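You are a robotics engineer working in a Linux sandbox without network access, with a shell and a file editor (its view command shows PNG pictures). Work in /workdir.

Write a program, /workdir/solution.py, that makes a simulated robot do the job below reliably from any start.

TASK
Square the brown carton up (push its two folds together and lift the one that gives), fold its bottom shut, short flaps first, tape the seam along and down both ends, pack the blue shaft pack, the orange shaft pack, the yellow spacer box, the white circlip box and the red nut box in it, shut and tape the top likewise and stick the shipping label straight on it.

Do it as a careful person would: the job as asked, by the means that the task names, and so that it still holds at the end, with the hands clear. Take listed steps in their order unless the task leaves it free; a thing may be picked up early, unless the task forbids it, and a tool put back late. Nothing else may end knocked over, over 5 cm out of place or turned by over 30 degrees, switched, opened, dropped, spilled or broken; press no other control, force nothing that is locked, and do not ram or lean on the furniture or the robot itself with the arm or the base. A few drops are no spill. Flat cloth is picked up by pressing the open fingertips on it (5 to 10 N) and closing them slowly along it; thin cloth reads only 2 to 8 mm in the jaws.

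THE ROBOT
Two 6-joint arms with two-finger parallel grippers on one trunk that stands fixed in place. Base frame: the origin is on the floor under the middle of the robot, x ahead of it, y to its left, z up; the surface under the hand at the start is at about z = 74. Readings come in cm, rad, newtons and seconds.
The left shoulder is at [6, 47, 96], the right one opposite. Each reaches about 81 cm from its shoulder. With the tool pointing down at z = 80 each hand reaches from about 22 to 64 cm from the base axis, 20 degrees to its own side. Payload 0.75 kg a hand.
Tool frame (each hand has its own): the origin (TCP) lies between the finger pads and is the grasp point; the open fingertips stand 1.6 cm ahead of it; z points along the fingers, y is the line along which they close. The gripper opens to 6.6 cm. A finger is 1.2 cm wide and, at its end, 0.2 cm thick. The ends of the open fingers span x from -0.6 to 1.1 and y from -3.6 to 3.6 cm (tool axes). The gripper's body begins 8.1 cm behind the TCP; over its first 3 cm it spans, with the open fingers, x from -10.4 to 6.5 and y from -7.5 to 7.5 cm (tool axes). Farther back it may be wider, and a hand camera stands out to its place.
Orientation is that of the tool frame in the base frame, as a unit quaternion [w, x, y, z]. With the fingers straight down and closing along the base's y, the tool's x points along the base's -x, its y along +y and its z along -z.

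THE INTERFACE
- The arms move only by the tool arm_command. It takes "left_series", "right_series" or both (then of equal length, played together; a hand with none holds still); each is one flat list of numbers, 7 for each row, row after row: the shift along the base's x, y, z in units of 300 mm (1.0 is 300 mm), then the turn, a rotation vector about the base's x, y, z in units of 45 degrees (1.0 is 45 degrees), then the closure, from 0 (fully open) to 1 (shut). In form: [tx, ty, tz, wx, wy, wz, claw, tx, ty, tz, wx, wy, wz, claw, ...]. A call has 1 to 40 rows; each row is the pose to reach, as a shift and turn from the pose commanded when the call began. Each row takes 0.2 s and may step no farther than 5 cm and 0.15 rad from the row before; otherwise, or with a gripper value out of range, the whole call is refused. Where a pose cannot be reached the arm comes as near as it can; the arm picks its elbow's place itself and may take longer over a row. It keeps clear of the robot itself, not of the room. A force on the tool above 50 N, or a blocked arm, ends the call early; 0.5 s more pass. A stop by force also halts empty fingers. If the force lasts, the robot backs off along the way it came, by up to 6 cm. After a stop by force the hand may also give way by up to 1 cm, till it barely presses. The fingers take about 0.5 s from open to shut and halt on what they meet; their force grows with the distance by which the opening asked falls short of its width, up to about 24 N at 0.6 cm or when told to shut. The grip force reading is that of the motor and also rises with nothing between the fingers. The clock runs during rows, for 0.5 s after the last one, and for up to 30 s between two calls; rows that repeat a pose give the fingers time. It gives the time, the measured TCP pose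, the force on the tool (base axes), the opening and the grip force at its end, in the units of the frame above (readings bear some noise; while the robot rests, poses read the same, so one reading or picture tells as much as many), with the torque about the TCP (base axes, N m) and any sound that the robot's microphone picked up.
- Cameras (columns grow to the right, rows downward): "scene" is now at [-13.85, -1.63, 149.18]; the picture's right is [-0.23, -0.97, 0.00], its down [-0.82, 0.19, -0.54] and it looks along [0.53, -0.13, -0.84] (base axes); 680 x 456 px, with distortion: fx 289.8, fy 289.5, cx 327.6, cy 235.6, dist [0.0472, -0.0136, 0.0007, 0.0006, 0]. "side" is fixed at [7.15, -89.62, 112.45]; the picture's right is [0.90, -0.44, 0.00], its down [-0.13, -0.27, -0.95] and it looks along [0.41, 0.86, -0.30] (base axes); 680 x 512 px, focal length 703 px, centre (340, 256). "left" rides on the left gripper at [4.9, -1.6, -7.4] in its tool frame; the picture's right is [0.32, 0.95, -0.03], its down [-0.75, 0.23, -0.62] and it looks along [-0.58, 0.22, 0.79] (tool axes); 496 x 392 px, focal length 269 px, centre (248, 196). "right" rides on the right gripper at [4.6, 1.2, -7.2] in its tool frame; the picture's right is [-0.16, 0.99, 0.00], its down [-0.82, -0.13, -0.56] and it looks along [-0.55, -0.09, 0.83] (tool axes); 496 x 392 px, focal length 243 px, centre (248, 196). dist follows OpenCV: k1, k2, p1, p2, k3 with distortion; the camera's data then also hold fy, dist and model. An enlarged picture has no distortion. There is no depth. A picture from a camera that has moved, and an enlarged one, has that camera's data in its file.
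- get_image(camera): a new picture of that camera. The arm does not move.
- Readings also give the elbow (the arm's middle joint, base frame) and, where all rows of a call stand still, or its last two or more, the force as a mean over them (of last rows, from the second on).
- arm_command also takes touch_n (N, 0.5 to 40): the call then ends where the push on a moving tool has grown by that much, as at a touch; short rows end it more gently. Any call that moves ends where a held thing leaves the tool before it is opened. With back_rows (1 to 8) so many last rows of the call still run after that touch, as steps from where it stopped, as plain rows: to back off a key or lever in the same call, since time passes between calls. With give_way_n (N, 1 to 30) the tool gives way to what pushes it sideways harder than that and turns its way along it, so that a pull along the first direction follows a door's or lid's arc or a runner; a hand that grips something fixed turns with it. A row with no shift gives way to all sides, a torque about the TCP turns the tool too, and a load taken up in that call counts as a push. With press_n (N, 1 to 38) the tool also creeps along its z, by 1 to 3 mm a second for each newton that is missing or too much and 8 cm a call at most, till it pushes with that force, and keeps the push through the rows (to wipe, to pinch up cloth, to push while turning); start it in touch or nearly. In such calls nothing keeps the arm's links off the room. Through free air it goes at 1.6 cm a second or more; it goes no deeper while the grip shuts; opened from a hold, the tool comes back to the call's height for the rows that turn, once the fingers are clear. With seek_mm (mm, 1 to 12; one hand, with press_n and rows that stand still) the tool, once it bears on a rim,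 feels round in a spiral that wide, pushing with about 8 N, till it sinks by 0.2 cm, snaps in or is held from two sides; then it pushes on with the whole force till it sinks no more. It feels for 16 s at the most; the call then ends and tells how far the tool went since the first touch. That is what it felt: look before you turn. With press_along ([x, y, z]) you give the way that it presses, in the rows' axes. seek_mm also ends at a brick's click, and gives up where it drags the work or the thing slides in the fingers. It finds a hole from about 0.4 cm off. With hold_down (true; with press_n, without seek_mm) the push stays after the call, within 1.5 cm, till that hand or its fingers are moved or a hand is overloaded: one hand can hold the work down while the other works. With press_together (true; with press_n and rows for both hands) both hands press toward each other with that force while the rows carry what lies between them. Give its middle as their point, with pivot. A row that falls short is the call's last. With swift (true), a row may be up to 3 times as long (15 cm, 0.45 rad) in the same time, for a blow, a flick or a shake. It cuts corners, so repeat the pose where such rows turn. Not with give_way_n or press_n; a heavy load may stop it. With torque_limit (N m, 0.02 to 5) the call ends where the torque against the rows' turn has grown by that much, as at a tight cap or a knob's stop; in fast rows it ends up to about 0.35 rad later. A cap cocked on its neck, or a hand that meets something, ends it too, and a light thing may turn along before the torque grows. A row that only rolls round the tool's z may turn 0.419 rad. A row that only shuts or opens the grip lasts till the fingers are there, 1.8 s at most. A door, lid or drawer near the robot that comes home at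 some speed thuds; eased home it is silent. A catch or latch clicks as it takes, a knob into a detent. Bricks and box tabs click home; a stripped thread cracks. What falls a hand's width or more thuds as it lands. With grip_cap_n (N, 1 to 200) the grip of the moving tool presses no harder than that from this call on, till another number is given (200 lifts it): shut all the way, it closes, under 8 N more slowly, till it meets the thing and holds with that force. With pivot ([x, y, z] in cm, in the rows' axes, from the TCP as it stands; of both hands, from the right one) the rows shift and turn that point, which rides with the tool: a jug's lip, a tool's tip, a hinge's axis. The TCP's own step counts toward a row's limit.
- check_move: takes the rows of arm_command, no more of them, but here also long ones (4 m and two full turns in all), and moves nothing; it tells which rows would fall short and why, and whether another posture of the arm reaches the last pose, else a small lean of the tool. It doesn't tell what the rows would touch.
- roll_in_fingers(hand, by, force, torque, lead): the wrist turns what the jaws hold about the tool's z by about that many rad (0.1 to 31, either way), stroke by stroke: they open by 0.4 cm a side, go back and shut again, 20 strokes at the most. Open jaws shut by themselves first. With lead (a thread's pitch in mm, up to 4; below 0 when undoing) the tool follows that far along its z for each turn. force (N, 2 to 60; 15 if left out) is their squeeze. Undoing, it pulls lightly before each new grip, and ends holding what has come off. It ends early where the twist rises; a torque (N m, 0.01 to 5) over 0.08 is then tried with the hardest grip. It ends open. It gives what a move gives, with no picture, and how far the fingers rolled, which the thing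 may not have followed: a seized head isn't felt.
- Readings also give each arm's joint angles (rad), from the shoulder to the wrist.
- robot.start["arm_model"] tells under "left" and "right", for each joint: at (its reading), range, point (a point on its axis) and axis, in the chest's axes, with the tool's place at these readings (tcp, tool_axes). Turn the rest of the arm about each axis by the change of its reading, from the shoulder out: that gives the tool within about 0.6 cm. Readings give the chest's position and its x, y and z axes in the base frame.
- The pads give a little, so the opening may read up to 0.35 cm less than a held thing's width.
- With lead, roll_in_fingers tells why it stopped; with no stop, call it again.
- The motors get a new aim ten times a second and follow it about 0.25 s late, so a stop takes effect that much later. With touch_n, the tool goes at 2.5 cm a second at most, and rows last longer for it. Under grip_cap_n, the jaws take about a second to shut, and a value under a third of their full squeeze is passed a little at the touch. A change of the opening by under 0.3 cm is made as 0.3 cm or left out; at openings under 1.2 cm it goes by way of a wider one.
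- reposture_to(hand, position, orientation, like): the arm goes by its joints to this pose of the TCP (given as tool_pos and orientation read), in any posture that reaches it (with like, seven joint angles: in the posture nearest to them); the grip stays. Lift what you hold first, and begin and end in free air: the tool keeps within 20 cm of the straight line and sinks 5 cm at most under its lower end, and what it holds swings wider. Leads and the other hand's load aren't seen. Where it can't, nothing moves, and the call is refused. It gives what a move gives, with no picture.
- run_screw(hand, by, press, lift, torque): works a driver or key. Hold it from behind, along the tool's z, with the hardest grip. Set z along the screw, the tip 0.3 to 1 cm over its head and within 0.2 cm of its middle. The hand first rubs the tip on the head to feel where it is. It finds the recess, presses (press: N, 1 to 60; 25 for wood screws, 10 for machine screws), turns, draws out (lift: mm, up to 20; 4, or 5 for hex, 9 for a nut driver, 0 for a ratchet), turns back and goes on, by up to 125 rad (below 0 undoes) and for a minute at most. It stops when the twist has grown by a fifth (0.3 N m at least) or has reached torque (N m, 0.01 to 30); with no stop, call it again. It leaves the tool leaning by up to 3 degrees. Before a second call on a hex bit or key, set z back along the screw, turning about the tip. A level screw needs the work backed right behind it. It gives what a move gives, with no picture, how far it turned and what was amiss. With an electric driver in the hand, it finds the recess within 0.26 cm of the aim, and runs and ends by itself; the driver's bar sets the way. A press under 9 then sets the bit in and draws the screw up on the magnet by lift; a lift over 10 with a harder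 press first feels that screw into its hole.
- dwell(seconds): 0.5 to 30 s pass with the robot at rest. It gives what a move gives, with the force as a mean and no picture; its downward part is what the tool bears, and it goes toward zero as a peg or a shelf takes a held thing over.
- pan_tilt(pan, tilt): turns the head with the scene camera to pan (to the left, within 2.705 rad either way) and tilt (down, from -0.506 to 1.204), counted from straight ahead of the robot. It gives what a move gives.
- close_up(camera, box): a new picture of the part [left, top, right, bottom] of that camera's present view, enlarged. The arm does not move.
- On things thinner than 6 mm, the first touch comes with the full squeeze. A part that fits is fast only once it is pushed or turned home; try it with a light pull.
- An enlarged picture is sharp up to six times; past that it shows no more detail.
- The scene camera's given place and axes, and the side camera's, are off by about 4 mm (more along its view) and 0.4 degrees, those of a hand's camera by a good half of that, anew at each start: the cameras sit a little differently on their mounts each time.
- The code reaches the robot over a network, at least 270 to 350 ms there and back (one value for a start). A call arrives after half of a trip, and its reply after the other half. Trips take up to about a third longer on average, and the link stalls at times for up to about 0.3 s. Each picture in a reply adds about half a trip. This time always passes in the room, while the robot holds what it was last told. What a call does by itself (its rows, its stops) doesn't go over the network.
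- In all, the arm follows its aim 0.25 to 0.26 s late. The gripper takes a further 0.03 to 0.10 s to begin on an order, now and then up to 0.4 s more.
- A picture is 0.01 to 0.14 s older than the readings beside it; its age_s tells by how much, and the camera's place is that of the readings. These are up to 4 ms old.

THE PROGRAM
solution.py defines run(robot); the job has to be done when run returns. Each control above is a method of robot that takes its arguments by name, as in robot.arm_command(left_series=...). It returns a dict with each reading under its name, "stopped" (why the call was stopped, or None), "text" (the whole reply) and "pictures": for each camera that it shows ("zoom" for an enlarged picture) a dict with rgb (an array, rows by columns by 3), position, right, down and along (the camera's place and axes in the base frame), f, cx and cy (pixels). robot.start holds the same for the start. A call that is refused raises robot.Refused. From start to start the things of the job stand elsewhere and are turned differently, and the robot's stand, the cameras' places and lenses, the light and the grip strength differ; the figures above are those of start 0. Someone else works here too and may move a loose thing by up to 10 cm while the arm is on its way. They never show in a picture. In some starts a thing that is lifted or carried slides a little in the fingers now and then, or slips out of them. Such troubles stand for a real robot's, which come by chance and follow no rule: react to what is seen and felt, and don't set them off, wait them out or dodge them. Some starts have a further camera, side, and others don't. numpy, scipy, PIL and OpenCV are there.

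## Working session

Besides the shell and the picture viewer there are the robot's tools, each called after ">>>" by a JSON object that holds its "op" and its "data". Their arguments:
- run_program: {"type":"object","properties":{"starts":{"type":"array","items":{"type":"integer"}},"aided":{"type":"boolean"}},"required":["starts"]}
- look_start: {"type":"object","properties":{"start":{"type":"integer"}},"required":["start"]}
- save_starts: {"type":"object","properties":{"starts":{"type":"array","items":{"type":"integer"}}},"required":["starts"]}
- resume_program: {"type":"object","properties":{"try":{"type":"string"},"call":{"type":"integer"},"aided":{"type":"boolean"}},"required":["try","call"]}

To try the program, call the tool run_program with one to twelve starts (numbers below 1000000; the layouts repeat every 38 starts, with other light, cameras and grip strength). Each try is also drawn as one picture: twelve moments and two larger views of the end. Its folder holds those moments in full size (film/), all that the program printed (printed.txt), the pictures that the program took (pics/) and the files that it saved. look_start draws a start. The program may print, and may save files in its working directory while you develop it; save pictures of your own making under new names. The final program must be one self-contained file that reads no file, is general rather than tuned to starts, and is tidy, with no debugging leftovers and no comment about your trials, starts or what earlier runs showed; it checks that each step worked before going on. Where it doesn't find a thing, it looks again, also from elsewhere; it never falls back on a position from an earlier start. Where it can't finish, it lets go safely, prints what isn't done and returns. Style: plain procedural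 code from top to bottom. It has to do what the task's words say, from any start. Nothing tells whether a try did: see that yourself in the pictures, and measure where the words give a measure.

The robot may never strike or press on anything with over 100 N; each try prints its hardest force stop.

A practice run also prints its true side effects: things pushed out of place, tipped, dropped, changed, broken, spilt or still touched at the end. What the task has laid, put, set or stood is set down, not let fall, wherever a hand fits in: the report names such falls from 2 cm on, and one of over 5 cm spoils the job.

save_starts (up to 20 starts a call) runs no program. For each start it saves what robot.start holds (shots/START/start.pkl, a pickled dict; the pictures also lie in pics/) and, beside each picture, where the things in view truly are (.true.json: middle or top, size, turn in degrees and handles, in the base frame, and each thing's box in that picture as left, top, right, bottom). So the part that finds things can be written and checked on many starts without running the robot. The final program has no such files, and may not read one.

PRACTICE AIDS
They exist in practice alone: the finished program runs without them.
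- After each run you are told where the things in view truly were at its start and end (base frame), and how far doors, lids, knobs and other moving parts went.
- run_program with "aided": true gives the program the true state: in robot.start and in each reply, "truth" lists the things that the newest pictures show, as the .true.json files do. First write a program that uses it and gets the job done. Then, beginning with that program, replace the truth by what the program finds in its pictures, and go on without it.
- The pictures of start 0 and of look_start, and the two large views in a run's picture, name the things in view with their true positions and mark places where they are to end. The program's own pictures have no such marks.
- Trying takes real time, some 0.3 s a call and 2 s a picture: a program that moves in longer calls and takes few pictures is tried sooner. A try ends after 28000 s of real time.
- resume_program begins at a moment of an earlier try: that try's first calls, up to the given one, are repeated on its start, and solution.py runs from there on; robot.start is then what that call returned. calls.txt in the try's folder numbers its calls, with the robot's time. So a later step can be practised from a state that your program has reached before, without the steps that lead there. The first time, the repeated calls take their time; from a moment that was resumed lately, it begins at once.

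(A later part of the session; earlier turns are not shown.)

```bash
cd /workdir && ls runs | tail -12 && cat prog/f_square.py
```

```text
078_start2
079_start2
080_start2
081_start2
082_start2
083_start2
084_start0
084_start12
084_start20
084_start23
084_start3
084_start7
# ------------------------------------------------------------------ squaring the carton

END, FLANK = HALF_LENGTH + BOARD / 2, HALF_WIDTH + BOARD / 2   # from the carton's middle to its walls
CARTON_HALF = np.array([HALF_LENGTH + BOARD, HALF_WIDTH + BOARD, HINGE_HEIGHTS[0] + BOARD / 2])
AT_WORK = (CARTON, *HANDS)                                     # what hands that work on the carton may come near


def fit_carton(blocks, guesses, spread):
    """Fits blocks(numbers) to a new picture of the carton. The numbers begin with x, y and yaw."""
    def shape(numbers):
        return as_parts(blocks(numbers))

    for border in (5, 14):
        view = look_closely(np.vstack([part for guess in guesses for part in shape(guess)]), border)
        numbers, agreement, seen = best_fit(view, "brown", hidden_part(view), shape, guesses, spread)
        dev_view("carton", view, parts=shape(numbers), guesses=guesses)  # dev
        note("carton fit", numbers, agreement, seen); angles()  # dev
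        if agreement > 0.7 and seen > 0.3:
            solids[CARTON] = blocks(numbers)
            return numbers
        shifts = [np.pad(shift, (0, len(spread) - 3)) for shift in itertools.product(range(-9, 10, 3), range(-9, 10, 3), (-15, 0, 15))]
        guesses = [guess + shift for guess in guesses[:3] for shift in shifts]
    raise Trouble("the carton is not as expected")


def lying_frame(x, y, yaw, corner_angle, tilt=0.0):
    """Middle and axes of the carton while it lies on a long wall with its left fold at x, y."""
    axes = turn(Z, yaw) @ turn(Y, -tilt) @ turn(X, 90)
    return [x, y, world["table"] + MAT + BOARD] + axes @ (HALF_LENGTH * X + HALF_WIDTH * heading(corner_angle)), axes


def see_lying(fold, u, likely_angles, tilts=(0,)):
    """Gives the lying carton's left fold, its u and the angle at that fold."""
    x, y, yaw, angle, _ = fit_carton(lambda n: carton_blocks(*lying_frame(*n), OPEN, OPEN, n[3]),
                                     [np.array([*fold[:2], yaw_of(u), angle, tilt]) for tilt in tilts for angle in likely_angles],
                                     [2, 2, 8, 15, 0.3 + max(tilts)])
    things[CARTON] = (*lying_frame(x, y, yaw, angle), CARTON_HALF)
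    return np.array([x, y, fold[2]]), heading(yaw), angle


def behind_left_fold(fold, u, up, slant, swivel):
    """The pose in which the left fingertips stand on the mat as a stop for the left fold."""
    toward = turn(Z, swivel) @ u
    return fold - 0.7 * u + (up - 0.5) * Z, tool(lean(toward, slant), x=toward), 0


def right_fold(fold, u, angle):
    c, s = cos_sin(angle)
    return fold + 2 * (HALF_LENGTH + HALF_WIDTH * c) * u + 2 * HALF_WIDTH * s * Z


def against_right_fold(fold, u, angle, up, slant):
    """The pose in which both right fingertips push on the right fold."""
    rise = cos_sin(angle)[1]
    return right_fold(fold, u, angle) + (0.1 + 0.5 * rise) * u + (up - 0.5 * rise) * Z, tool(lean(-u, slant), x=u), 3.3


def astride_right_fold(fold, u, angle, up=0.0, swivel=50.0):
    """The pose with one right fingertip on the upper wall and the other behind the right wall."""
    fingers = turn(Z, -swivel) @ turn(u, -18) @ tool(lean(-u, 33), x=u)
    behind = right_fold(fold, u, angle) + np.interp(angle, [78, 90, 135], [0.4, 0.7, 2.4]) * u + (up - 1.5) * Z
    return behind + FULL_OPENING / 2 * fingers[:, 1], fingers, FULL_OPENING


def left_stop_choice(fold, u):
    options = sorted(itertools.product((20, 16, 25, 30, 36), (0, 20, -20, 40)), key=lambda pair: abs(pair[0] - 20) + abs(pair[1]) / 2)
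    return most_room("left", options, lambda *turned: [behind_left_fold(fold + way * u, u, up, *turned) for way, up in ((-3, 6), (-1, 0), (1, 0))],
                     (*AT_WORK, "table"))


def right_slant_choice(fold, u, angle):
    return most_room("right", [(33,), (29,), (38,), (25,)], lambda slant: [against_right_fold(fold + 1.5 * u, u, angle, up, slant) for up in (6, 0)]
                     + [astride_right_fold(fold, u, *row) for row in ((65, 0.6, 0), (86,), (135,), (90, 5))], (*AT_WORK, "table"))


def raise_fold(fold, u, angle, height, force):
    """Pushes the folds together and lifts the right one upright. Gives the left fold's new place, or None if it did not give.

    The carton opens only if the right fingertips push close to the crease; height is how far above it they aim.
    """
    others = [block for name in solids if name != CARTON for block in solids[name]]
    overhang = np.array([fold + out * (Z - u) + side * np.cross(Z, u) for out in range(12) for side in range(-13, 14, 2)])
    slide = next((way for way in (0, 2, 4) if gap_to(overhang + way * u, others).min() > 1.5), 6)
    (left_room, turned), (right_room, (slant,)) = left_stop_choice(fold, u), right_slant_choice(fold, u, angle)
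    note("roomiest", left_room, turned, right_room, slant, slide)  # dev
    if min(left_room, right_room) < -1:
        raise Trouble("the hands have no room at the carton's folds")

    def left(way, up, back=0.0):
        return behind_left_fold(fold + way * u, u, up, turned[0] + back, turned[1])

    def right(way, up, more=0.0):
        return against_right_fold(fold + way * u, u, angle + more, height + up, slant)

    travel("left", [left(-1, 6), left(0, 0)])
    travel("right", [right(1.5, 6), right(0, 0), astride_right_fold(fold, u, 90)])
    move(left=[left(-1, 2)], right=[right(1.5, 2)])
    if length(see_lying(fold, u, [angle])[0] - fold) > 0.6:
        return None
    move(step=0.6, left=[left(way, 0) for way in (-0.5, 0, 0)], right=[right(way, 0) for way in (1.4, 0.9, -0.1)])
    note("touch", height, pose_now("left")[0][2] - fold[2], pose_now("right")[0][2] - fold[2] - 0.56)  # dev
    exert(left=force * u, right=-force * u)
    note("push", force, pose_now("left")[0][2] - fold[2], pose_now("right")[0][2] - fold[2] - 0.56, [(pose_now(hand)[0] - pose_sent(hand)[0]) @ u * SIDE[hand] for hand in HANDS])  # dev
    if sum((pose_now(hand)[0] - pose_sent(hand)[0]) @ u * SIDE[hand] for hand in HANDS) < 1.8:
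        move(step=0.5, right=[right(0, 0, 14)])
        if see_lying(fold, u, angle + np.array([14, 0, 7, 22]), (0, 5))[2] > angle + 7:
            move(step=1, push={"left": 4 * u, "right": -4 * u}, left=[left(0, 0)], right=[right(0, 0, 22)])
            move(step=1, push={"left": u, "right": -u}, left=[left(0, 0)], right=[right(0, 0, more) for more in np.arange(28, 50 - angle, 6)]
                 + [astride_right_fold(fold, u, rising, 0.7, swivel) for rising, swivel in ((58, 0), (67, 25), (75, 50))])
            move(step=0.3, push={"right": -6 * Z - 2 * u}, right=[astride_right_fold(fold, u, 76)])
            look("scene"); angles("forked"); show()  # dev
            move(step=1, push={"left": 0 * u}, left=[left(-1, 0), left(-1, 1.5, 5), left(0, 4.5, 16)])
            move(step=1, push={"right": -6 * Z}, left=[left(way, 4.5, 16) for way in (0, slide)] + [left(slide - 4, 8, 16)],
                 right=[astride_right_fold(fold + way * u, u, 90) for way in (0, slide)])
            return fold + slide * u
    move(step=0.5, push=dict.fromkeys(HANDS, 0 * u), left=[left(0, 0)], right=[right(0, 0, 3)])
    move(left=[left(-1, up) for up in (1, 6)], right=[right(1.5, up) for up in (1, 6)])
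    return None


def fold_past_upright(fold, u, angle, seconds):
    """The right hand, astride the right fold, leans the carton to the left as far as it goes until the creases have set."""
    move(step=0.8, push={"right": -4 * Z}, right=[astride_right_fold(fold, u, leaning) for leaning in np.linspace(angle, 135, 10)])
    ask("dwell", seconds=seconds)
    see_lying(fold, u, (135,)); show("over", ["right"])  # dev
    move(step=0.8, push={"right": 0 * Z}, right=[astride_right_fold(fold, u, leaning) for leaning in np.linspace(130, 90, 9)])
    move(step=1, right=[astride_right_fold(fold, u, 84, up) for up in (1, 5)])


def square_up():
    """Opens the flat carton, and folds it on past upright until it stays square."""
    middle, axes, _ = find(CARTON)
    fold, u, angle = (middle - 21.5 * axes[:, 0]) * FLAT + (world["table"] + MAT + BOARD) * Z, axes[:, 0], 2.0
    for height, force in zip((-0.15, -0.3, 0.0, -0.45, 0.15) * 2, [15] * 5 + [22] * 5):
        if angle > 65:
            route = [astride_right_fold(fold + way * u, u, angle, up) for way, up in ((1, 5), (1, 0.7), (0, 0))]
            travel("right", route + [astride_right_fold(fold, u, 135)])
            move(step=1, right=route[1:2])
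            move(step=0.3, push={"right": -6 * Z}, right=route[2:])
            fold_past_upright(fold, u, angle, np.clip(3 * (89 - angle), 1, 30))
        else:
            opened = raise_fold(fold, u, angle, height, force if angle < 15 else 4)
            if opened is not None:
                fold, u, angle = see_lying(opened, u, (90, 60, 30))
                park("left")
                fold_past_upright(fold, u, angle, 4)
        for hand in HANDS:
            park(hand)
        fold, u, angle = see_lying(fold, u, (90, 60, 2, 30, 75, 105))
        if angle > 87:
            return
    raise Trouble("the carton does not stay square")
```

```bash
cd /workdir && cat tools/l.sh && wc -l prog/*.py && cat prog/a_core.py
```

```text
#!/bin/bash
# l.sh [n dirs] [grep -v pattern]: logs of the last run(s)
cd /workdir; for R in $(ls -dt runs/* | head -${1:-1} | sort); do echo "== $R"; grep -Ev "${2:-^$}" $R/log.txt | cut -c1-${W:-260}; tail -3 $R/printed.txt; done
   550 prog/a_core.py
    54 prog/b_look.py
   122 prog/c_outline.py
   185 prog/d_things.py
    92 prog/dev.py
   178 prog/e_calibrate.py
   152 prog/f_square.py
    84 prog/g_carry.py
    79 prog/h_shut.py
   115 prog/i_take.py
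    94 prog/j_tape.py
    47 prog/k_flip.py
   318 prog/l_pack.py
    66 prog/m_label.py
    73 prog/n_run.py
  2209 total
"""Squares a carton up, shuts and tapes its bottom, packs it, shuts and tapes its top, and labels it.

Lengths are in cm, forces in newtons and angles in degrees, but joint angles in rad.
A hand's pose is (point between the fingertips, tool axes as columns, opening).
A carton's axes are u (along it, toward the right arm), w (across it, away from the robot) and Z.
"""
import functools
import heapq
import itertools
import re

import cv2
import numpy as np
from scipy.optimize import least_squares
from scipy.spatial import cKDTree
from scipy.spatial.transform import Rotation

X, Y, Z = np.eye(3)
FLAT = np.array([1.0, 1.0, 0.0])
CUBE = np.array(list(itertools.product((-1.0, 1.0), repeat=3)))
HANDS = ("left", "right")
OTHER = {"left": "right", "right": "left"}
SIDE = {"left": 1.0, "right": -1.0}

link = {}     # the robot and its latest readings
arms = {}     # for each hand: where it was sent, how it is calibrated and what it holds
world = {}    # what has been found out about the workplace
things = {}   # where each thing was last seen, as a block: (middle, axes, half sizes)
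solids = {}   # what the arms keep clear of: name -> list of blocks


class Trouble(Exception):
    """A step did not work out."""


# ------------------------------------------------------------------ geometry

def unit(v):
    return np.asarray(v, float) / np.linalg.norm(v, axis=-1, keepdims=True)


def length(v):
    return np.linalg.norm(v, axis=-1)


def cos_sin(angle):
    return np.cos(np.radians(angle)), np.sin(np.radians(angle))


def matrix_of(rotation_vector):
    return Rotation.from_rotvec(rotation_vector).as_matrix()


def vector_of(rotation_matrix):
    return Rotation.from_matrix(rotation_matrix).as_rotvec()


def turn(axis, angle):
    return matrix_of(unit(axis) * np.radians(angle))


def angle_between(a, b):
    """Angle in rad between two sets of axes."""
    return np.arccos(np.clip(((a * b).sum((-1, -2)) - 1) / 2, -1, 1))


def heading(yaw):
    return np.array([*cos_sin(yaw), 0.0])


def yaw_of(direction):
    return np.degrees(np.arctan2(direction[1], direction[0]))


def corners_of(middle, axes, half):
    return middle + CUBE * half @ axes.T


def in_frame(frame, tip, fingers, opening):
    """A pose that is given in the own frame of a thing."""
    return frame[0] + frame[1] @ tip, frame[1] @ fingers, opening


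def lean(toward, angle):
    """Straight down, swung toward a level direction."""
    c, s = cos_sin(angle)
    return s * unit(toward) - c * Z


def tool(z, x=None, y=None):
    """Tool axes with the fingers along z and with x or y as near as can be to the one given."""
    z = unit(z)
    x = unit(np.cross(y, z) if x is None else x - z * (z @ x))
    return np.column_stack([x, np.cross(z, x), z])


# ------------------------------------------------------------------ the arms' model

UPPER_ARM, FOREARM, ELBOW_KINK = 30.59, 30.0, 0.196
TCP_TO_TIP = np.array([0.25, 0.0, 1.6])
WRIST_TO_TIP = TCP_TO_TIP + 19.97 * Z
FULL_OPENING = 6.6
JOINT_LOW = np.array([-3.054, -1.815, 0.58, -3.054, -1.832, -3.054])
JOINT_HIGH = np.array([3.054, 1.221, 3.0, 3.054, 2.199, 3.054])
JOINT_STIFFNESS = np.array([200.0, 250.0, 420.0, 110.0, 200.0, 20.0])
LOAD_FRICTION = np.array([0, 0.52, 0, 0, 0, 0])
AS_BUILT = np.zeros(11)   # a calibration: six joint offsets, the shoulder's shift and its tilt

# Balls (x, y, z from the fingertips, radius) that fill a finger and the rest of the hand.
FINGER_BALLS = np.array([[0, 0.2, -0.4, 0.45], [0, 0.6, -2.6, 1.0], [-0.2, 1.1, -5.2, 1.7], [-0.2, 1.2, -7.8, 2.2]])
HAND_BALLS = np.array([[x, y, -11.0, 1.35] for x in (-2.2, 1.8) for y in (-6.2, -2.1, 2.1, 6.2)]
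                      + [[4.6, -1.2, -9.6, 1.6], [4.6, 1.2, -9.6, 1.6], [-9.3, 0, -13.2, 3.0], [-4.5, 0, -15.5, 3.0],
                         [0, 0, -14.5, 3.3], [0, 0, -18.0, 3.3], [0, 0, -21.6, 3.5]])
FOREARM_BALLS = np.array([[0.22, 5.0], [0.45, 3.5], [0.65, 3.0], [0.82, 3.0], [1.0, 4.0]])   # share of the way to the elbow, radius


def shoulder(hand):
    return np.array([6.0, 47.0 * SIDE[hand], 96.0])


def joint_turn(axis, angles):
    i, j = (axis + 1) % 3, (axis + 2) % 3
    m = np.zeros(np.shape(angles) + (3, 3))
    m[..., axis, axis] = 1
    m[..., i, i] = m[..., j, j] = np.cos(angles)
    m[..., j, i] = np.sin(angles)
    m[..., i, j] = -m[..., j, i]
    return m


def arm_points(hand, joints, calibration=None):
    """Fingertip point, tool axes, wrist and elbow for one posture or for rows of postures."""
    cal = arms[hand]["calibration"] if calibration is None else calibration
    q = np.moveaxis(joints + cal[:6], -1, 0)
    waist = matrix_of([cal[9], cal[10], 0]) @ joint_turn(2, -SIDE[hand] * q[0])
    elbow = shoulder(hand) + cal[6:9] + (waist @ joint_turn(1, q[1] + ELBOW_KINK))[..., 2] * UPPER_ARM
    forearm = waist @ joint_turn(1, q[1] + q[2])
    wrist = elbow + forearm[..., 2] * FOREARM
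    axes = forearm @ joint_turn(2, -SIDE[hand] * q[3]) @ joint_turn(1, q[4]) @ joint_turn(2, -SIDE[hand] * q[5])
    return wrist + axes @ WRIST_TO_TIP, axes, wrist, elbow


def postures_for(hand, tips, axes):
    """Both wrist postures for each of n poses (n, 2, 6); too far a pose gives a straight elbow."""
    cal, sign = arms[hand]["calibration"], -SIDE[hand]
    base = matrix_of([cal[9], cal[10], 0])
    out = (tips - axes @ WRIST_TO_TIP - shoulder(hand) - cal[6:9]) @ base
    reach = np.clip(length(out), 1.0, UPPER_ARM + FOREARM - 1e-6)
    azimuth, slope = np.arctan2(out[:, 1], out[:, 0]), np.arctan2(length(out[:, :2]), out[:, 2])
    upper = slope - np.arccos((UPPER_ARM ** 2 + reach ** 2 - FOREARM ** 2) / (2 * UPPER_ARM * reach)) - ELBOW_KINK
    fore = slope + np.arccos((FOREARM ** 2 + reach ** 2 - UPPER_ARM ** 2) / (2 * FOREARM * reach))
    m = np.swapaxes(base @ joint_turn(2, azimuth) @ joint_turn(1, fore), 1, 2) @ axes
    both = [[sign * azimuth, upper, fore - upper, sign * np.arctan2(flip * m[:, 1, 2], flip * m[:, 0, 2]),
             flip * np.arccos(np.clip(m[:, 2, 2], -1, 1)), sign * np.arctan2(flip * m[:, 2, 1], -flip * m[:, 2, 0])]
            for flip in (1, -1)]
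    return (np.moveaxis(np.array(both), -1, 0) - cal[:6] + np.pi) % (2 * np.pi) - np.pi


def joint_margin(joints):
    return np.minimum(joints - JOINT_LOW, JOINT_HIGH - joints).min(-1)


def point_rates(hand, joints, offset):
    """A point that rides on the tool, and how far it goes per rad of each joint (n, 3, 6)."""
    tips, axes = arm_points(hand, joints[:, None] + 1e-5 * np.eye(7, 6))[:2]
    points = tips + axes @ offset
    return points[:, 6], np.swapaxes(points[:, :6] - points[:, 6:], 1, 2) / 1e-5


def arm_balls(hand, joints, opening, loaded=True):
    """Middles (n, k, 3) and radii (k) of balls that fill the hand, what it holds and the forearm."""
    tips, axes, wrist, elbow = arm_points(hand, joints)
    balls = np.vstack([FINGER_BALLS, FINGER_BALLS * [1, -1, 1, 1], HAND_BALLS] + [arms[hand]["load"]] * loaded)
    spread = np.outer(np.r_[[0.5] * 4, [-0.5] * 4, np.zeros(len(balls) - 8)], Y)
    on_hand = tips[:, None] + (balls[:, :3] + np.reshape(opening, (-1, 1, 1)) * spread) @ np.swapaxes(axes, 1, 2)
    on_forearm = wrist[:, None] + FOREARM_BALLS[:, :1] * (elbow - wrist)[:, None]
    return np.concatenate([on_hand, on_forearm], 1), np.r_[balls[:, 3], FOREARM_BALLS[:, 1]]


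def gap_to(points, blocks):
    """How far each point is from the nearest of the blocks; below zero inside."""
    if not blocks:
        return np.full(np.shape(points)[:-1], np.inf)
    middles, axes, halves = (np.array(part, float) for part in zip(*blocks))
    beyond = np.abs(np.swapaxes(axes, 1, 2) @ (np.reshape(points, (-1, 3)).T - middles[..., None])) - halves[..., None]
    return (np.sqrt((np.maximum(beyond, 0) ** 2).sum(1)) + np.minimum(beyond.max(1), 0)).min(0).reshape(np.shape(points)[:-1])


def all_but(*names):
    return [block for name in solids if name not in names for block in solids[name]]


def strength_to_spare(hand, tips, axes, weight):
    """How many kg cm more the shoulder could raise."""
    tips = tips - shoulder(hand)
    wrist = tips - axes @ WRIST_TO_TIP
    elbow_out = length(wrist * FLAT) / 2 - wrist[..., 2] * np.sqrt(np.abs((UPPER_ARM / length(wrist)) ** 2 - 0.25))
    return arms[hand]["strength"] - 0.83 * elbow_out - length((0.89 * wrist + (0.36 + 0.136 * weight) * tips) * FLAT)


def clearance(hand, joints, opening, ignore=()):
    """For each posture, the least gap between the arm and the table, the robot and all solids."""
    points, radii = arm_balls(hand, joints, opening)
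    x, y, z = np.moveaxis(points, -1, 0)
    platform = np.hypot(np.maximum(x - 18, 0), np.maximum(z - 83.5, 0))
    turrets = np.hypot(np.maximum(np.hypot(x - 6, np.abs(y) - 47) - 8.7, 0), np.maximum(z - 98, 0))
    gaps = [platform - 1.2, turrets - 1.2, gap_to(points, all_but(*ignore))]
    if "table" not in ignore:
        gaps.append(z - world["table"])
    if OTHER[hand] not in ignore:
        other = arms[OTHER[hand]]
        others, other_radii = arm_balls(OTHER[hand], other["joints"][None], other["opening"])
        squares = (points ** 2).sum(-1)[..., None] + (others[0] ** 2).sum(-1) - 2 * points @ others[0].T
        gaps.append((np.sqrt(np.abs(squares)) - other_radii).min(-1))
    return (np.min(gaps, 0) - radii).min(-1)


def strength_along(hand, joints):
    """The least strength that the shoulder has to spare wherever it rises on a way. Its friction helps it to hold and to lower far more."""
    rising = joints[1:][np.diff(joints[:, 1]) < -0.002]
    return strength_to_spare(hand, *arm_points(hand, rising)[:2], arms[hand]["weight"]).min(initial=99)


# ------------------------------------------------------------------ talking to the robot

def ask(control, **arguments):
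    reply = getattr(link["robot"], control)(**arguments)
    dev_reply(control, reply)  # dev
    if "left_tool_pos" in reply:
        link["readings"] = {key: value for key, value in reply.items() if key.startswith(HANDS)}
    link["sounds"] += " ".join(re.findall(r"heard.*", reply["text"]))
    return reply


def reading(hand, name):
    return np.array(link["readings"][f"{hand}_{name}"], float)


def joints_now(hand):
    return np.delete(reading(hand, "joint angles"), 2)


def pose_now(hand):
    return arm_points(hand, joints_now(hand))[:2]


def pose_sent(hand):
    return (*arm_points(hand, arms[hand]["joints"])[:2], arms[hand]["opening"])


def as_command(hand, joints):
    """The TCP pose that the robot has to be told in order to aim its motors at these joint angles."""
    tips, axes = arm_points(hand, joints, AS_BUILT)[:2]
    return tips - axes @ TCP_TO_TIP, axes


def joint_lag(hand, joints, way):
    """How far weight and friction leave each joint from its aim, by the way (-1 to 1) that it last turned."""
    levers = -point_rates(hand, np.atleast_2d(joints), -15 * Z)[1][:, 2].reshape(joints.shape)
    falling = [3.5, 4.2, 11.6, 5.7, 6.4, 3.3] + levers * [0, 0.86, 0.12, 1.3, 0.6, 0]
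    rising = [-3.9, -9.3, -7.7, -4.4, -4.6, -4.3] + levers * [0, 0.27, 0.13, 1.2, 0.5, 0]
    return (falling * (1 - way) + rising * (1 + way)) / 2000


def restate_command(hand):
    """Makes the commanded pose known exactly, as it is not after a stop. The hand must be in free air."""
    arm = arms[hand]
    aim = arm["joints"] - joint_lag(hand, arm["joints"], arm["way"])
    point, axes = as_command(hand, aim)
    try:
        reply = ask("reposture_to", hand=hand, position=point.tolist(), like=np.insert(aim, 2, 0).tolist(),
                    orientation=np.roll(Rotation.from_matrix(axes).as_quat(), 1).tolist())
    except link["robot"].Refused:
        return
    if reply["stopped"]:
        take_stock(hand)
    else:
        arm.update(command=(point, axes), exact=True)


def take_stock(hand):
    """After a stop the arm is told to stay where it is."""
    joints, way = joints_now(hand), np.zeros(6)
    arms[hand].update(joints=joints, way=way, push=np.zeros(3), exact=False,
                      command=as_command(hand, joints - joint_lag(hand, joints, way)))


def between(rows, places):
    """Rows read off at fractional row numbers."""
    low = np.minimum(places.astype(int), len(rows) - 2)
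    share = (places - low).reshape((-1,) + (1,) * (rows.ndim - 1))
    return rows[low] * (1 - share) + rows[low + 1] * share


def split_steps(sizes):
    """Fractional row numbers that cut each step into as many parts as its size asks for."""
    return np.concatenate([[0.0]] + [k + np.arange(1, n + 1) / n for k, n in enumerate(sizes.astype(int) + 1)])


def keep_point_straight(hand, joints, places):
    """In-between postures whose first three joints keep the hand's working point on its straight line."""
    offset = arms[hand]["working point"]
    wanted = between(point_rates(hand, joints, offset)[0], places)
    joints = between(joints, places)
    for _ in range(5):
        points, rates = point_rates(hand, joints, offset)
        rates_t = np.swapaxes(rates[..., :3], 1, 2)
        joints[:, :3] += np.linalg.solve(rates_t @ rates[..., :3] + np.eye(3), rates_t @ (wanted - points)[..., None])[..., 0]
    return joints


def motor_rows(hand, joints, openings, push):
    """Rows of: motor aims, joints, ways of turning, push and opening."""
    arm = arms[hand]
    ways = [arm["way"]]
    for change in np.diff(joints, axis=0):
        ways.append(np.clip(ways[-1] + change / 0.003, -1, 1))
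    pushes = np.linspace(arm["push"], arm["push"] if push is None else push, len(joints))
    torques = arm["weight"] * point_rates(hand, joints, arm["weight point"])[1][:, 2] * (1 - LOAD_FRICTION * ways)
    torques += np.einsum("ni,nij->nj", pushes, point_rates(hand, joints, arm["working point"])[1])
    bend = torques / 100 / JOINT_STIFFNESS
    return np.column_stack([joints - joint_lag(hand, joints, np.array(ways)) + bend, joints, ways, pushes, openings])


def follow(paths, push=None, **options):
    """Takes the arms along {hand: (rows of joints, openings)}, which begin where they stand.

    push is {hand: force}: what the hand is to exert by the end, and from then on.
    """
    places = split_steps(np.max([np.abs(np.diff(joints, axis=0)).max(1) for joints, _ in paths.values()], 0) / 0.13)
    rows = {hand: motor_rows(hand, keep_point_straight(hand, joints, places), between(openings, places), (push or {}).get(hand))
            for hand, (joints, openings) in paths.items()}
    sizes = []
    for hand in paths:
        points, axes = as_command(hand, rows[hand][:, :6])
        points[0], axes[0] = arms[hand]["command"]
        sizes += [length(np.diff(points, axis=0)) / 4.6, angle_between(axes[1:], axes[:-1]) / 0.14]
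    places = split_steps(np.max(sizes, 0))[1:]
    rows = {hand: between(rows[hand], places) for hand in paths}
    done = 0
    while done < len(places):
        commands = {hand: as_command(hand, rows[hand][done:done + 40, :6]) for hand in paths}
        near = np.all([angle_between(commands[hand][1], arms[hand]["command"][1]) < 2.9 for hand in paths], 0)
        count = len(near) if near.all() else int(near.argmin())
        series = {}
        for hand, (points, axes) in commands.items():
            point, start = arms[hand]["command"]
            closure = np.clip(1 - rows[hand][done:done + 40, 21] / FULL_OPENING, 0, 1)
            table = np.column_stack([(points - point) / 30, vector_of(axes @ start.T) / (np.pi / 4), closure])
            series[f"{hand}_series"] = table[:count].ravel().tolist()
        reply = ask("arm_command", **series, **options)
        stop = reply["stopped"] or ("a pose was out of reach" if "out of reach" in reply["text"] else "")
        count = min([count] + [int(row) for row in re.findall(r"in row (\d+)", stop)])
        done += count
        for hand, (points, axes) in commands.items():
            row = rows[hand][done - 1]
            arms[hand].update(command=(points[count - 1], axes[count - 1]), joints=row[6:12], way=row[12:18], push=row[18:21], opening=row[21])
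            dev_moved(hand, row, stop, options)  # dev
            if stop:
                take_stock(hand)
        if "left the tool" in stop and not any(arms[hand]["holds"] and f"{hand} hand" in stop for hand in paths):
            rest = {hand: (np.vstack([arms[hand]["joints"], rows[hand][done - 1:, 6:12]]),
                           np.r_[arms[hand]["opening"], rows[hand][done - 1:, 21]]) for hand in paths}
            return follow(rest, {hand: rows[hand][-1, 18:21] for hand in paths}, **options)
        if stop:
            raise Trouble(stop)


# ------------------------------------------------------------------ moving

def waypoints(routes, step=2.0, swing=7.0):
    """Cuts {hand: poses} into equally many short steps: {hand: (points, axes, openings)}."""
    counts = [max(max(length(poses[k + 1][0] - poses[k][0]) / step, np.degrees(angle_between(poses[k + 1][1], poses[k][1])) / swing)
                  for poses in routes.values()) for k in range(len(next(iter(routes.values()))) - 1)]
    places = split_steps(np.array(counts) * 0.999)
    low = np.minimum(places.astype(int), len(counts) - 1)
    cut = {}
    for hand, poses in routes.items():
        points, axes, openings = (np.array(part, float) for part in zip(*poses))
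        turns = vector_of(axes[1:] @ np.swapaxes(axes[:-1], 1, 2))
        cut[hand] = (between(points, places), matrix_of(turns[low] * (places - low)[:, None]) @ axes[low], between(openings, places))
    return cut


def joint_path(hand, points, axes, start=None, slack=6.0):
    """The smoothest rows of joints through the waypoints, or None.

    The wrist may change over to its other posture where that turns the tool off its course by less than slack.
    """
    options = postures_for(hand, points, axes)
    margins = joint_margin(options)
    unfit = np.where(margins < 0.015, np.inf, np.maximum(0.15 - margins, 0))
    if np.isinf(unfit[1:].min(1)).any():
        return None
    before, after = options[:-1, :, None], options[1:, None]
    halfway = arm_points(hand, (before + after) / 2)[1]
    off = np.degrees(angle_between(halfway, axes[:-1, None, None]) + angle_between(halfway, axes[1:, None, None])
                     - angle_between(axes[:-1], axes[1:])[:, None, None]) / 2
    steps = np.where(off > slack, np.inf, np.abs(after - before).sum(-1) + 0.2 * off)
    if start is None:
        total = unfit[0] + 0.2 * np.abs(options[0] - arms[hand]["joints"]).sum(-1)
    else:
        total = np.where(np.arange(2) == np.abs(options[0] - start).sum(-1).argmin(), 0.0, np.inf)
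    came_from = []
    for k in range(len(steps)):
        sums = total[:, None] + steps[k]
        came_from.append(sums.argmin(0))
        total = sums.min(0) + unfit[k + 1]
    if np.isinf(total.min()):
        return None
    choices = [total.argmin()]
    for origin in came_from[::-1]:
        choices.append(origin[choices[-1]])
    joints = options[np.arange(len(options)), choices[::-1]]
    if start is not None:
        joints[0] = start
    return joints


def room_along(hand, poses, ignore=(), slack=6.0):
    """The least gap that the arm would have, to things or to its joints' ends, on straight lines through the poses; -99 if it cannot follow them."""
    points, axes, openings = waypoints({hand: poses + poses[-1:]}, 3.0, 10.0)[hand]
    joints = joint_path(hand, points, axes, slack=slack)
    return -99.0 if joints is None else np.minimum(clearance(hand, joints, openings, ignore), 12 * joint_margin(joints) - 0.5).min()


def most_room(hand, options, route, ignore=(), enough=1.5):
    """The first of the options whose route(*option) leaves the arm enough room, or else the one that leaves most: (room, option)."""
    rooms = []
    for option in options:
        rooms.append((room_along(hand, route(*option), ignore), option))
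        if rooms[-1][0] >= enough:
            break
    return max(rooms, key=lambda pair: pair[0])


def roomiest(hand, options, route, ignore=()):
    room, option = most_room(hand, options, route, ignore)
    note("roomiest", hand, room, option)  # dev
    if room < -1:
        raise Trouble(f"the {hand} hand has no room")
    return option


def move(step=2.0, swing=7.0, hold=0, slack=6.0, push=None, options=None, **goals):
    """Straight moves of one hand or both through lists of poses, step cm and swing degrees to a row at most."""
    routes = {hand: [pose_sent(hand)] + poses for hand, poses in goals.items()}
    longest = max(map(len, routes.values())) + hold
    cut = waypoints({hand: poses + poses[-1:] * (longest - len(poses)) for hand, poses in routes.items()}, step, swing)
    paths = {hand: (joint_path(hand, points, axes, arms[hand]["joints"], slack), openings) for hand, (points, axes, openings) in cut.items()}
    for hand, (joints, _) in paths.items():
        if joints is None:
            dev_unreachable(hand, cut[hand])  # dev
            raise Trouble(f"the {hand} arm does not reach")
    follow(paths, push, **(options or {}))


def shifted(hand, shift, opening=None):
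    """The pose that a hand was sent to, shifted."""
    point, axes, present = pose_sent(hand)
    return point + shift, axes, present if opening is None else opening


def set_jaws(opening, hands, squeeze=200):
    rows = 5 if squeeze < 24 else 3
    move(hold=rows, options={"grip_cap_n": squeeze}, **{hand: [shifted(hand, 0, opening)] for hand in hands})


def exert(**pushes):
    """Lets hands that touch something push on it with these forces."""
    move(hold=4, push=pushes, **{hand: [pose_sent(hand)] for hand in pushes})


def joint_line(corners):
    corners = np.array(corners)
    return between(corners, split_steps(np.abs(np.diff(corners, axis=0) * [1.5, 1.5, 1.2, 1, 1, 1]).max(1) / 0.12))


def raised(hand, joints, up, back):
    """A posture with the wrist higher and nearer to the shoulder, and the hand turned much as before."""
    tip, axes, wrist, _ = arm_points(hand, joints)
    options = postures_for(hand, (tip + up * Z - back * unit((wrist - shoulder(hand)) * FLAT))[None], axes[None])[0]
    return np.clip(options[np.abs(options - joints).sum(1).argmin()], JOINT_LOW + 0.05, JOINT_HIGH - 0.05)


def travel_to_posture(hand, goal, opening):
    """Goes through free air to a posture, by way of one or two higher ones where something is in between."""
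    arm = arms[hand]
    start, widest = arm["joints"], max(opening, arm["opening"])
    if np.allclose(start, goal, atol=1e-3) and opening == arm["opening"]:
        return
    ends = clearance(hand, np.array([start, goal]), widest)
    if not arm["exact"] and ends[0] > 2.5:
        restate_command(hand)
    chance = np.random.default_rng(0)
    candidates = [[start, goal]]
    for size in np.linspace(6, 30, 150):
        first, second = (raised(hand, end, *chance.uniform([0, -0.3], 1) * size) for end in (start, goal))
        middle = raised(hand, start + (goal - start) * chance.uniform(0, 1, 6), *chance.uniform([0, -0.5], 1) * size)
        candidates += [[start, middle, goal], [start, first, second, goal], [start, first, middle, second, goal]]
    candidates.sort(key=lambda corners: np.abs(np.diff(corners, axis=0)).max(1).sum())
    for wanted in (3.0, 1.2):
        for corners in candidates:
            joints = joint_line(corners)
            rows = np.arange(len(joints))
            needed = np.minimum(wanted, np.minimum(ends[0] + 0.4 * rows, ends[1] + 0.4 * rows[::-1]) - 0.6)
            gaps = clearance(hand, joints, widest)
            if (gaps >= needed).all() and (not arm["weight"] or strength_along(hand, joints) > 3 * wanted - 9):
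                strides = length(np.diff(arm_points(hand, joints)[0], axis=0))
                joints = between(joints, split_steps(strides / np.maximum(np.minimum(gaps[:-1], gaps[1:]) / 2, 1.5)))
                openings = np.interp(np.arange(len(joints)), [0, min(4, len(joints) - 1)], [arm["opening"], opening])
                follow({hand: (joints, openings)})
                if not arm["exact"] or np.abs(joints_now(hand) - goal).max() > 0.5:
                    restate_command(hand)
                return
    note("no way", hand, start, goal, ends)  # dev
    raise Trouble(f"the {hand} arm finds no free way")


def travel(hand, poses, slack=6.0):
    """Goes through free air to the first pose, in a posture from which the others can be followed."""
    points, axes, _ = waypoints({hand: poses + poses[-1:]}, 3.0, 10.0)[hand]
    joints = joint_path(hand, points, axes, slack=slack)
    if joints is None:
        dev_unreachable(hand, (points, axes))  # dev
        raise Trouble(f"the {hand} arm does not reach")
    travel_to_posture(hand, joints[0], poses[0][2])


def park(hand):
    """Takes an arm out of the scene camera's view of the table."""
    travel_to_posture(hand, np.array([-0.25, -0.5, 1.75, 0.0, 1.3, 0.0]), arms[hand]["opening"])


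def let_go_of_load(hand):
    arms[hand].update({"holds": None, "load": np.zeros((0, 4)), "working point": np.zeros(3), "weight point": np.zeros(3), "weight": 0.0})


def wake_up(robot):
    for table in (link, arms, world, things, solids):
        table.clear()
    link.update(robot=robot, sounds="", readings={key: value for key, value in robot.start.items() if key.startswith(HANDS)})
    world.update({"table": 74.0, "table felt": False, "camera": np.zeros(6), "casts": {}, "packed": {}, "upper flaps": OPEN, "lower flaps": OPEN})
    for hand in HANDS:
        arms[hand] = {"calibration": AS_BUILT, "opening": FULL_OPENING, "strength": 126.0}
        let_go_of_load(hand)
        take_stock(hand)
        restate_command(hand)
    for hand in HANDS:
        park(hand)
```

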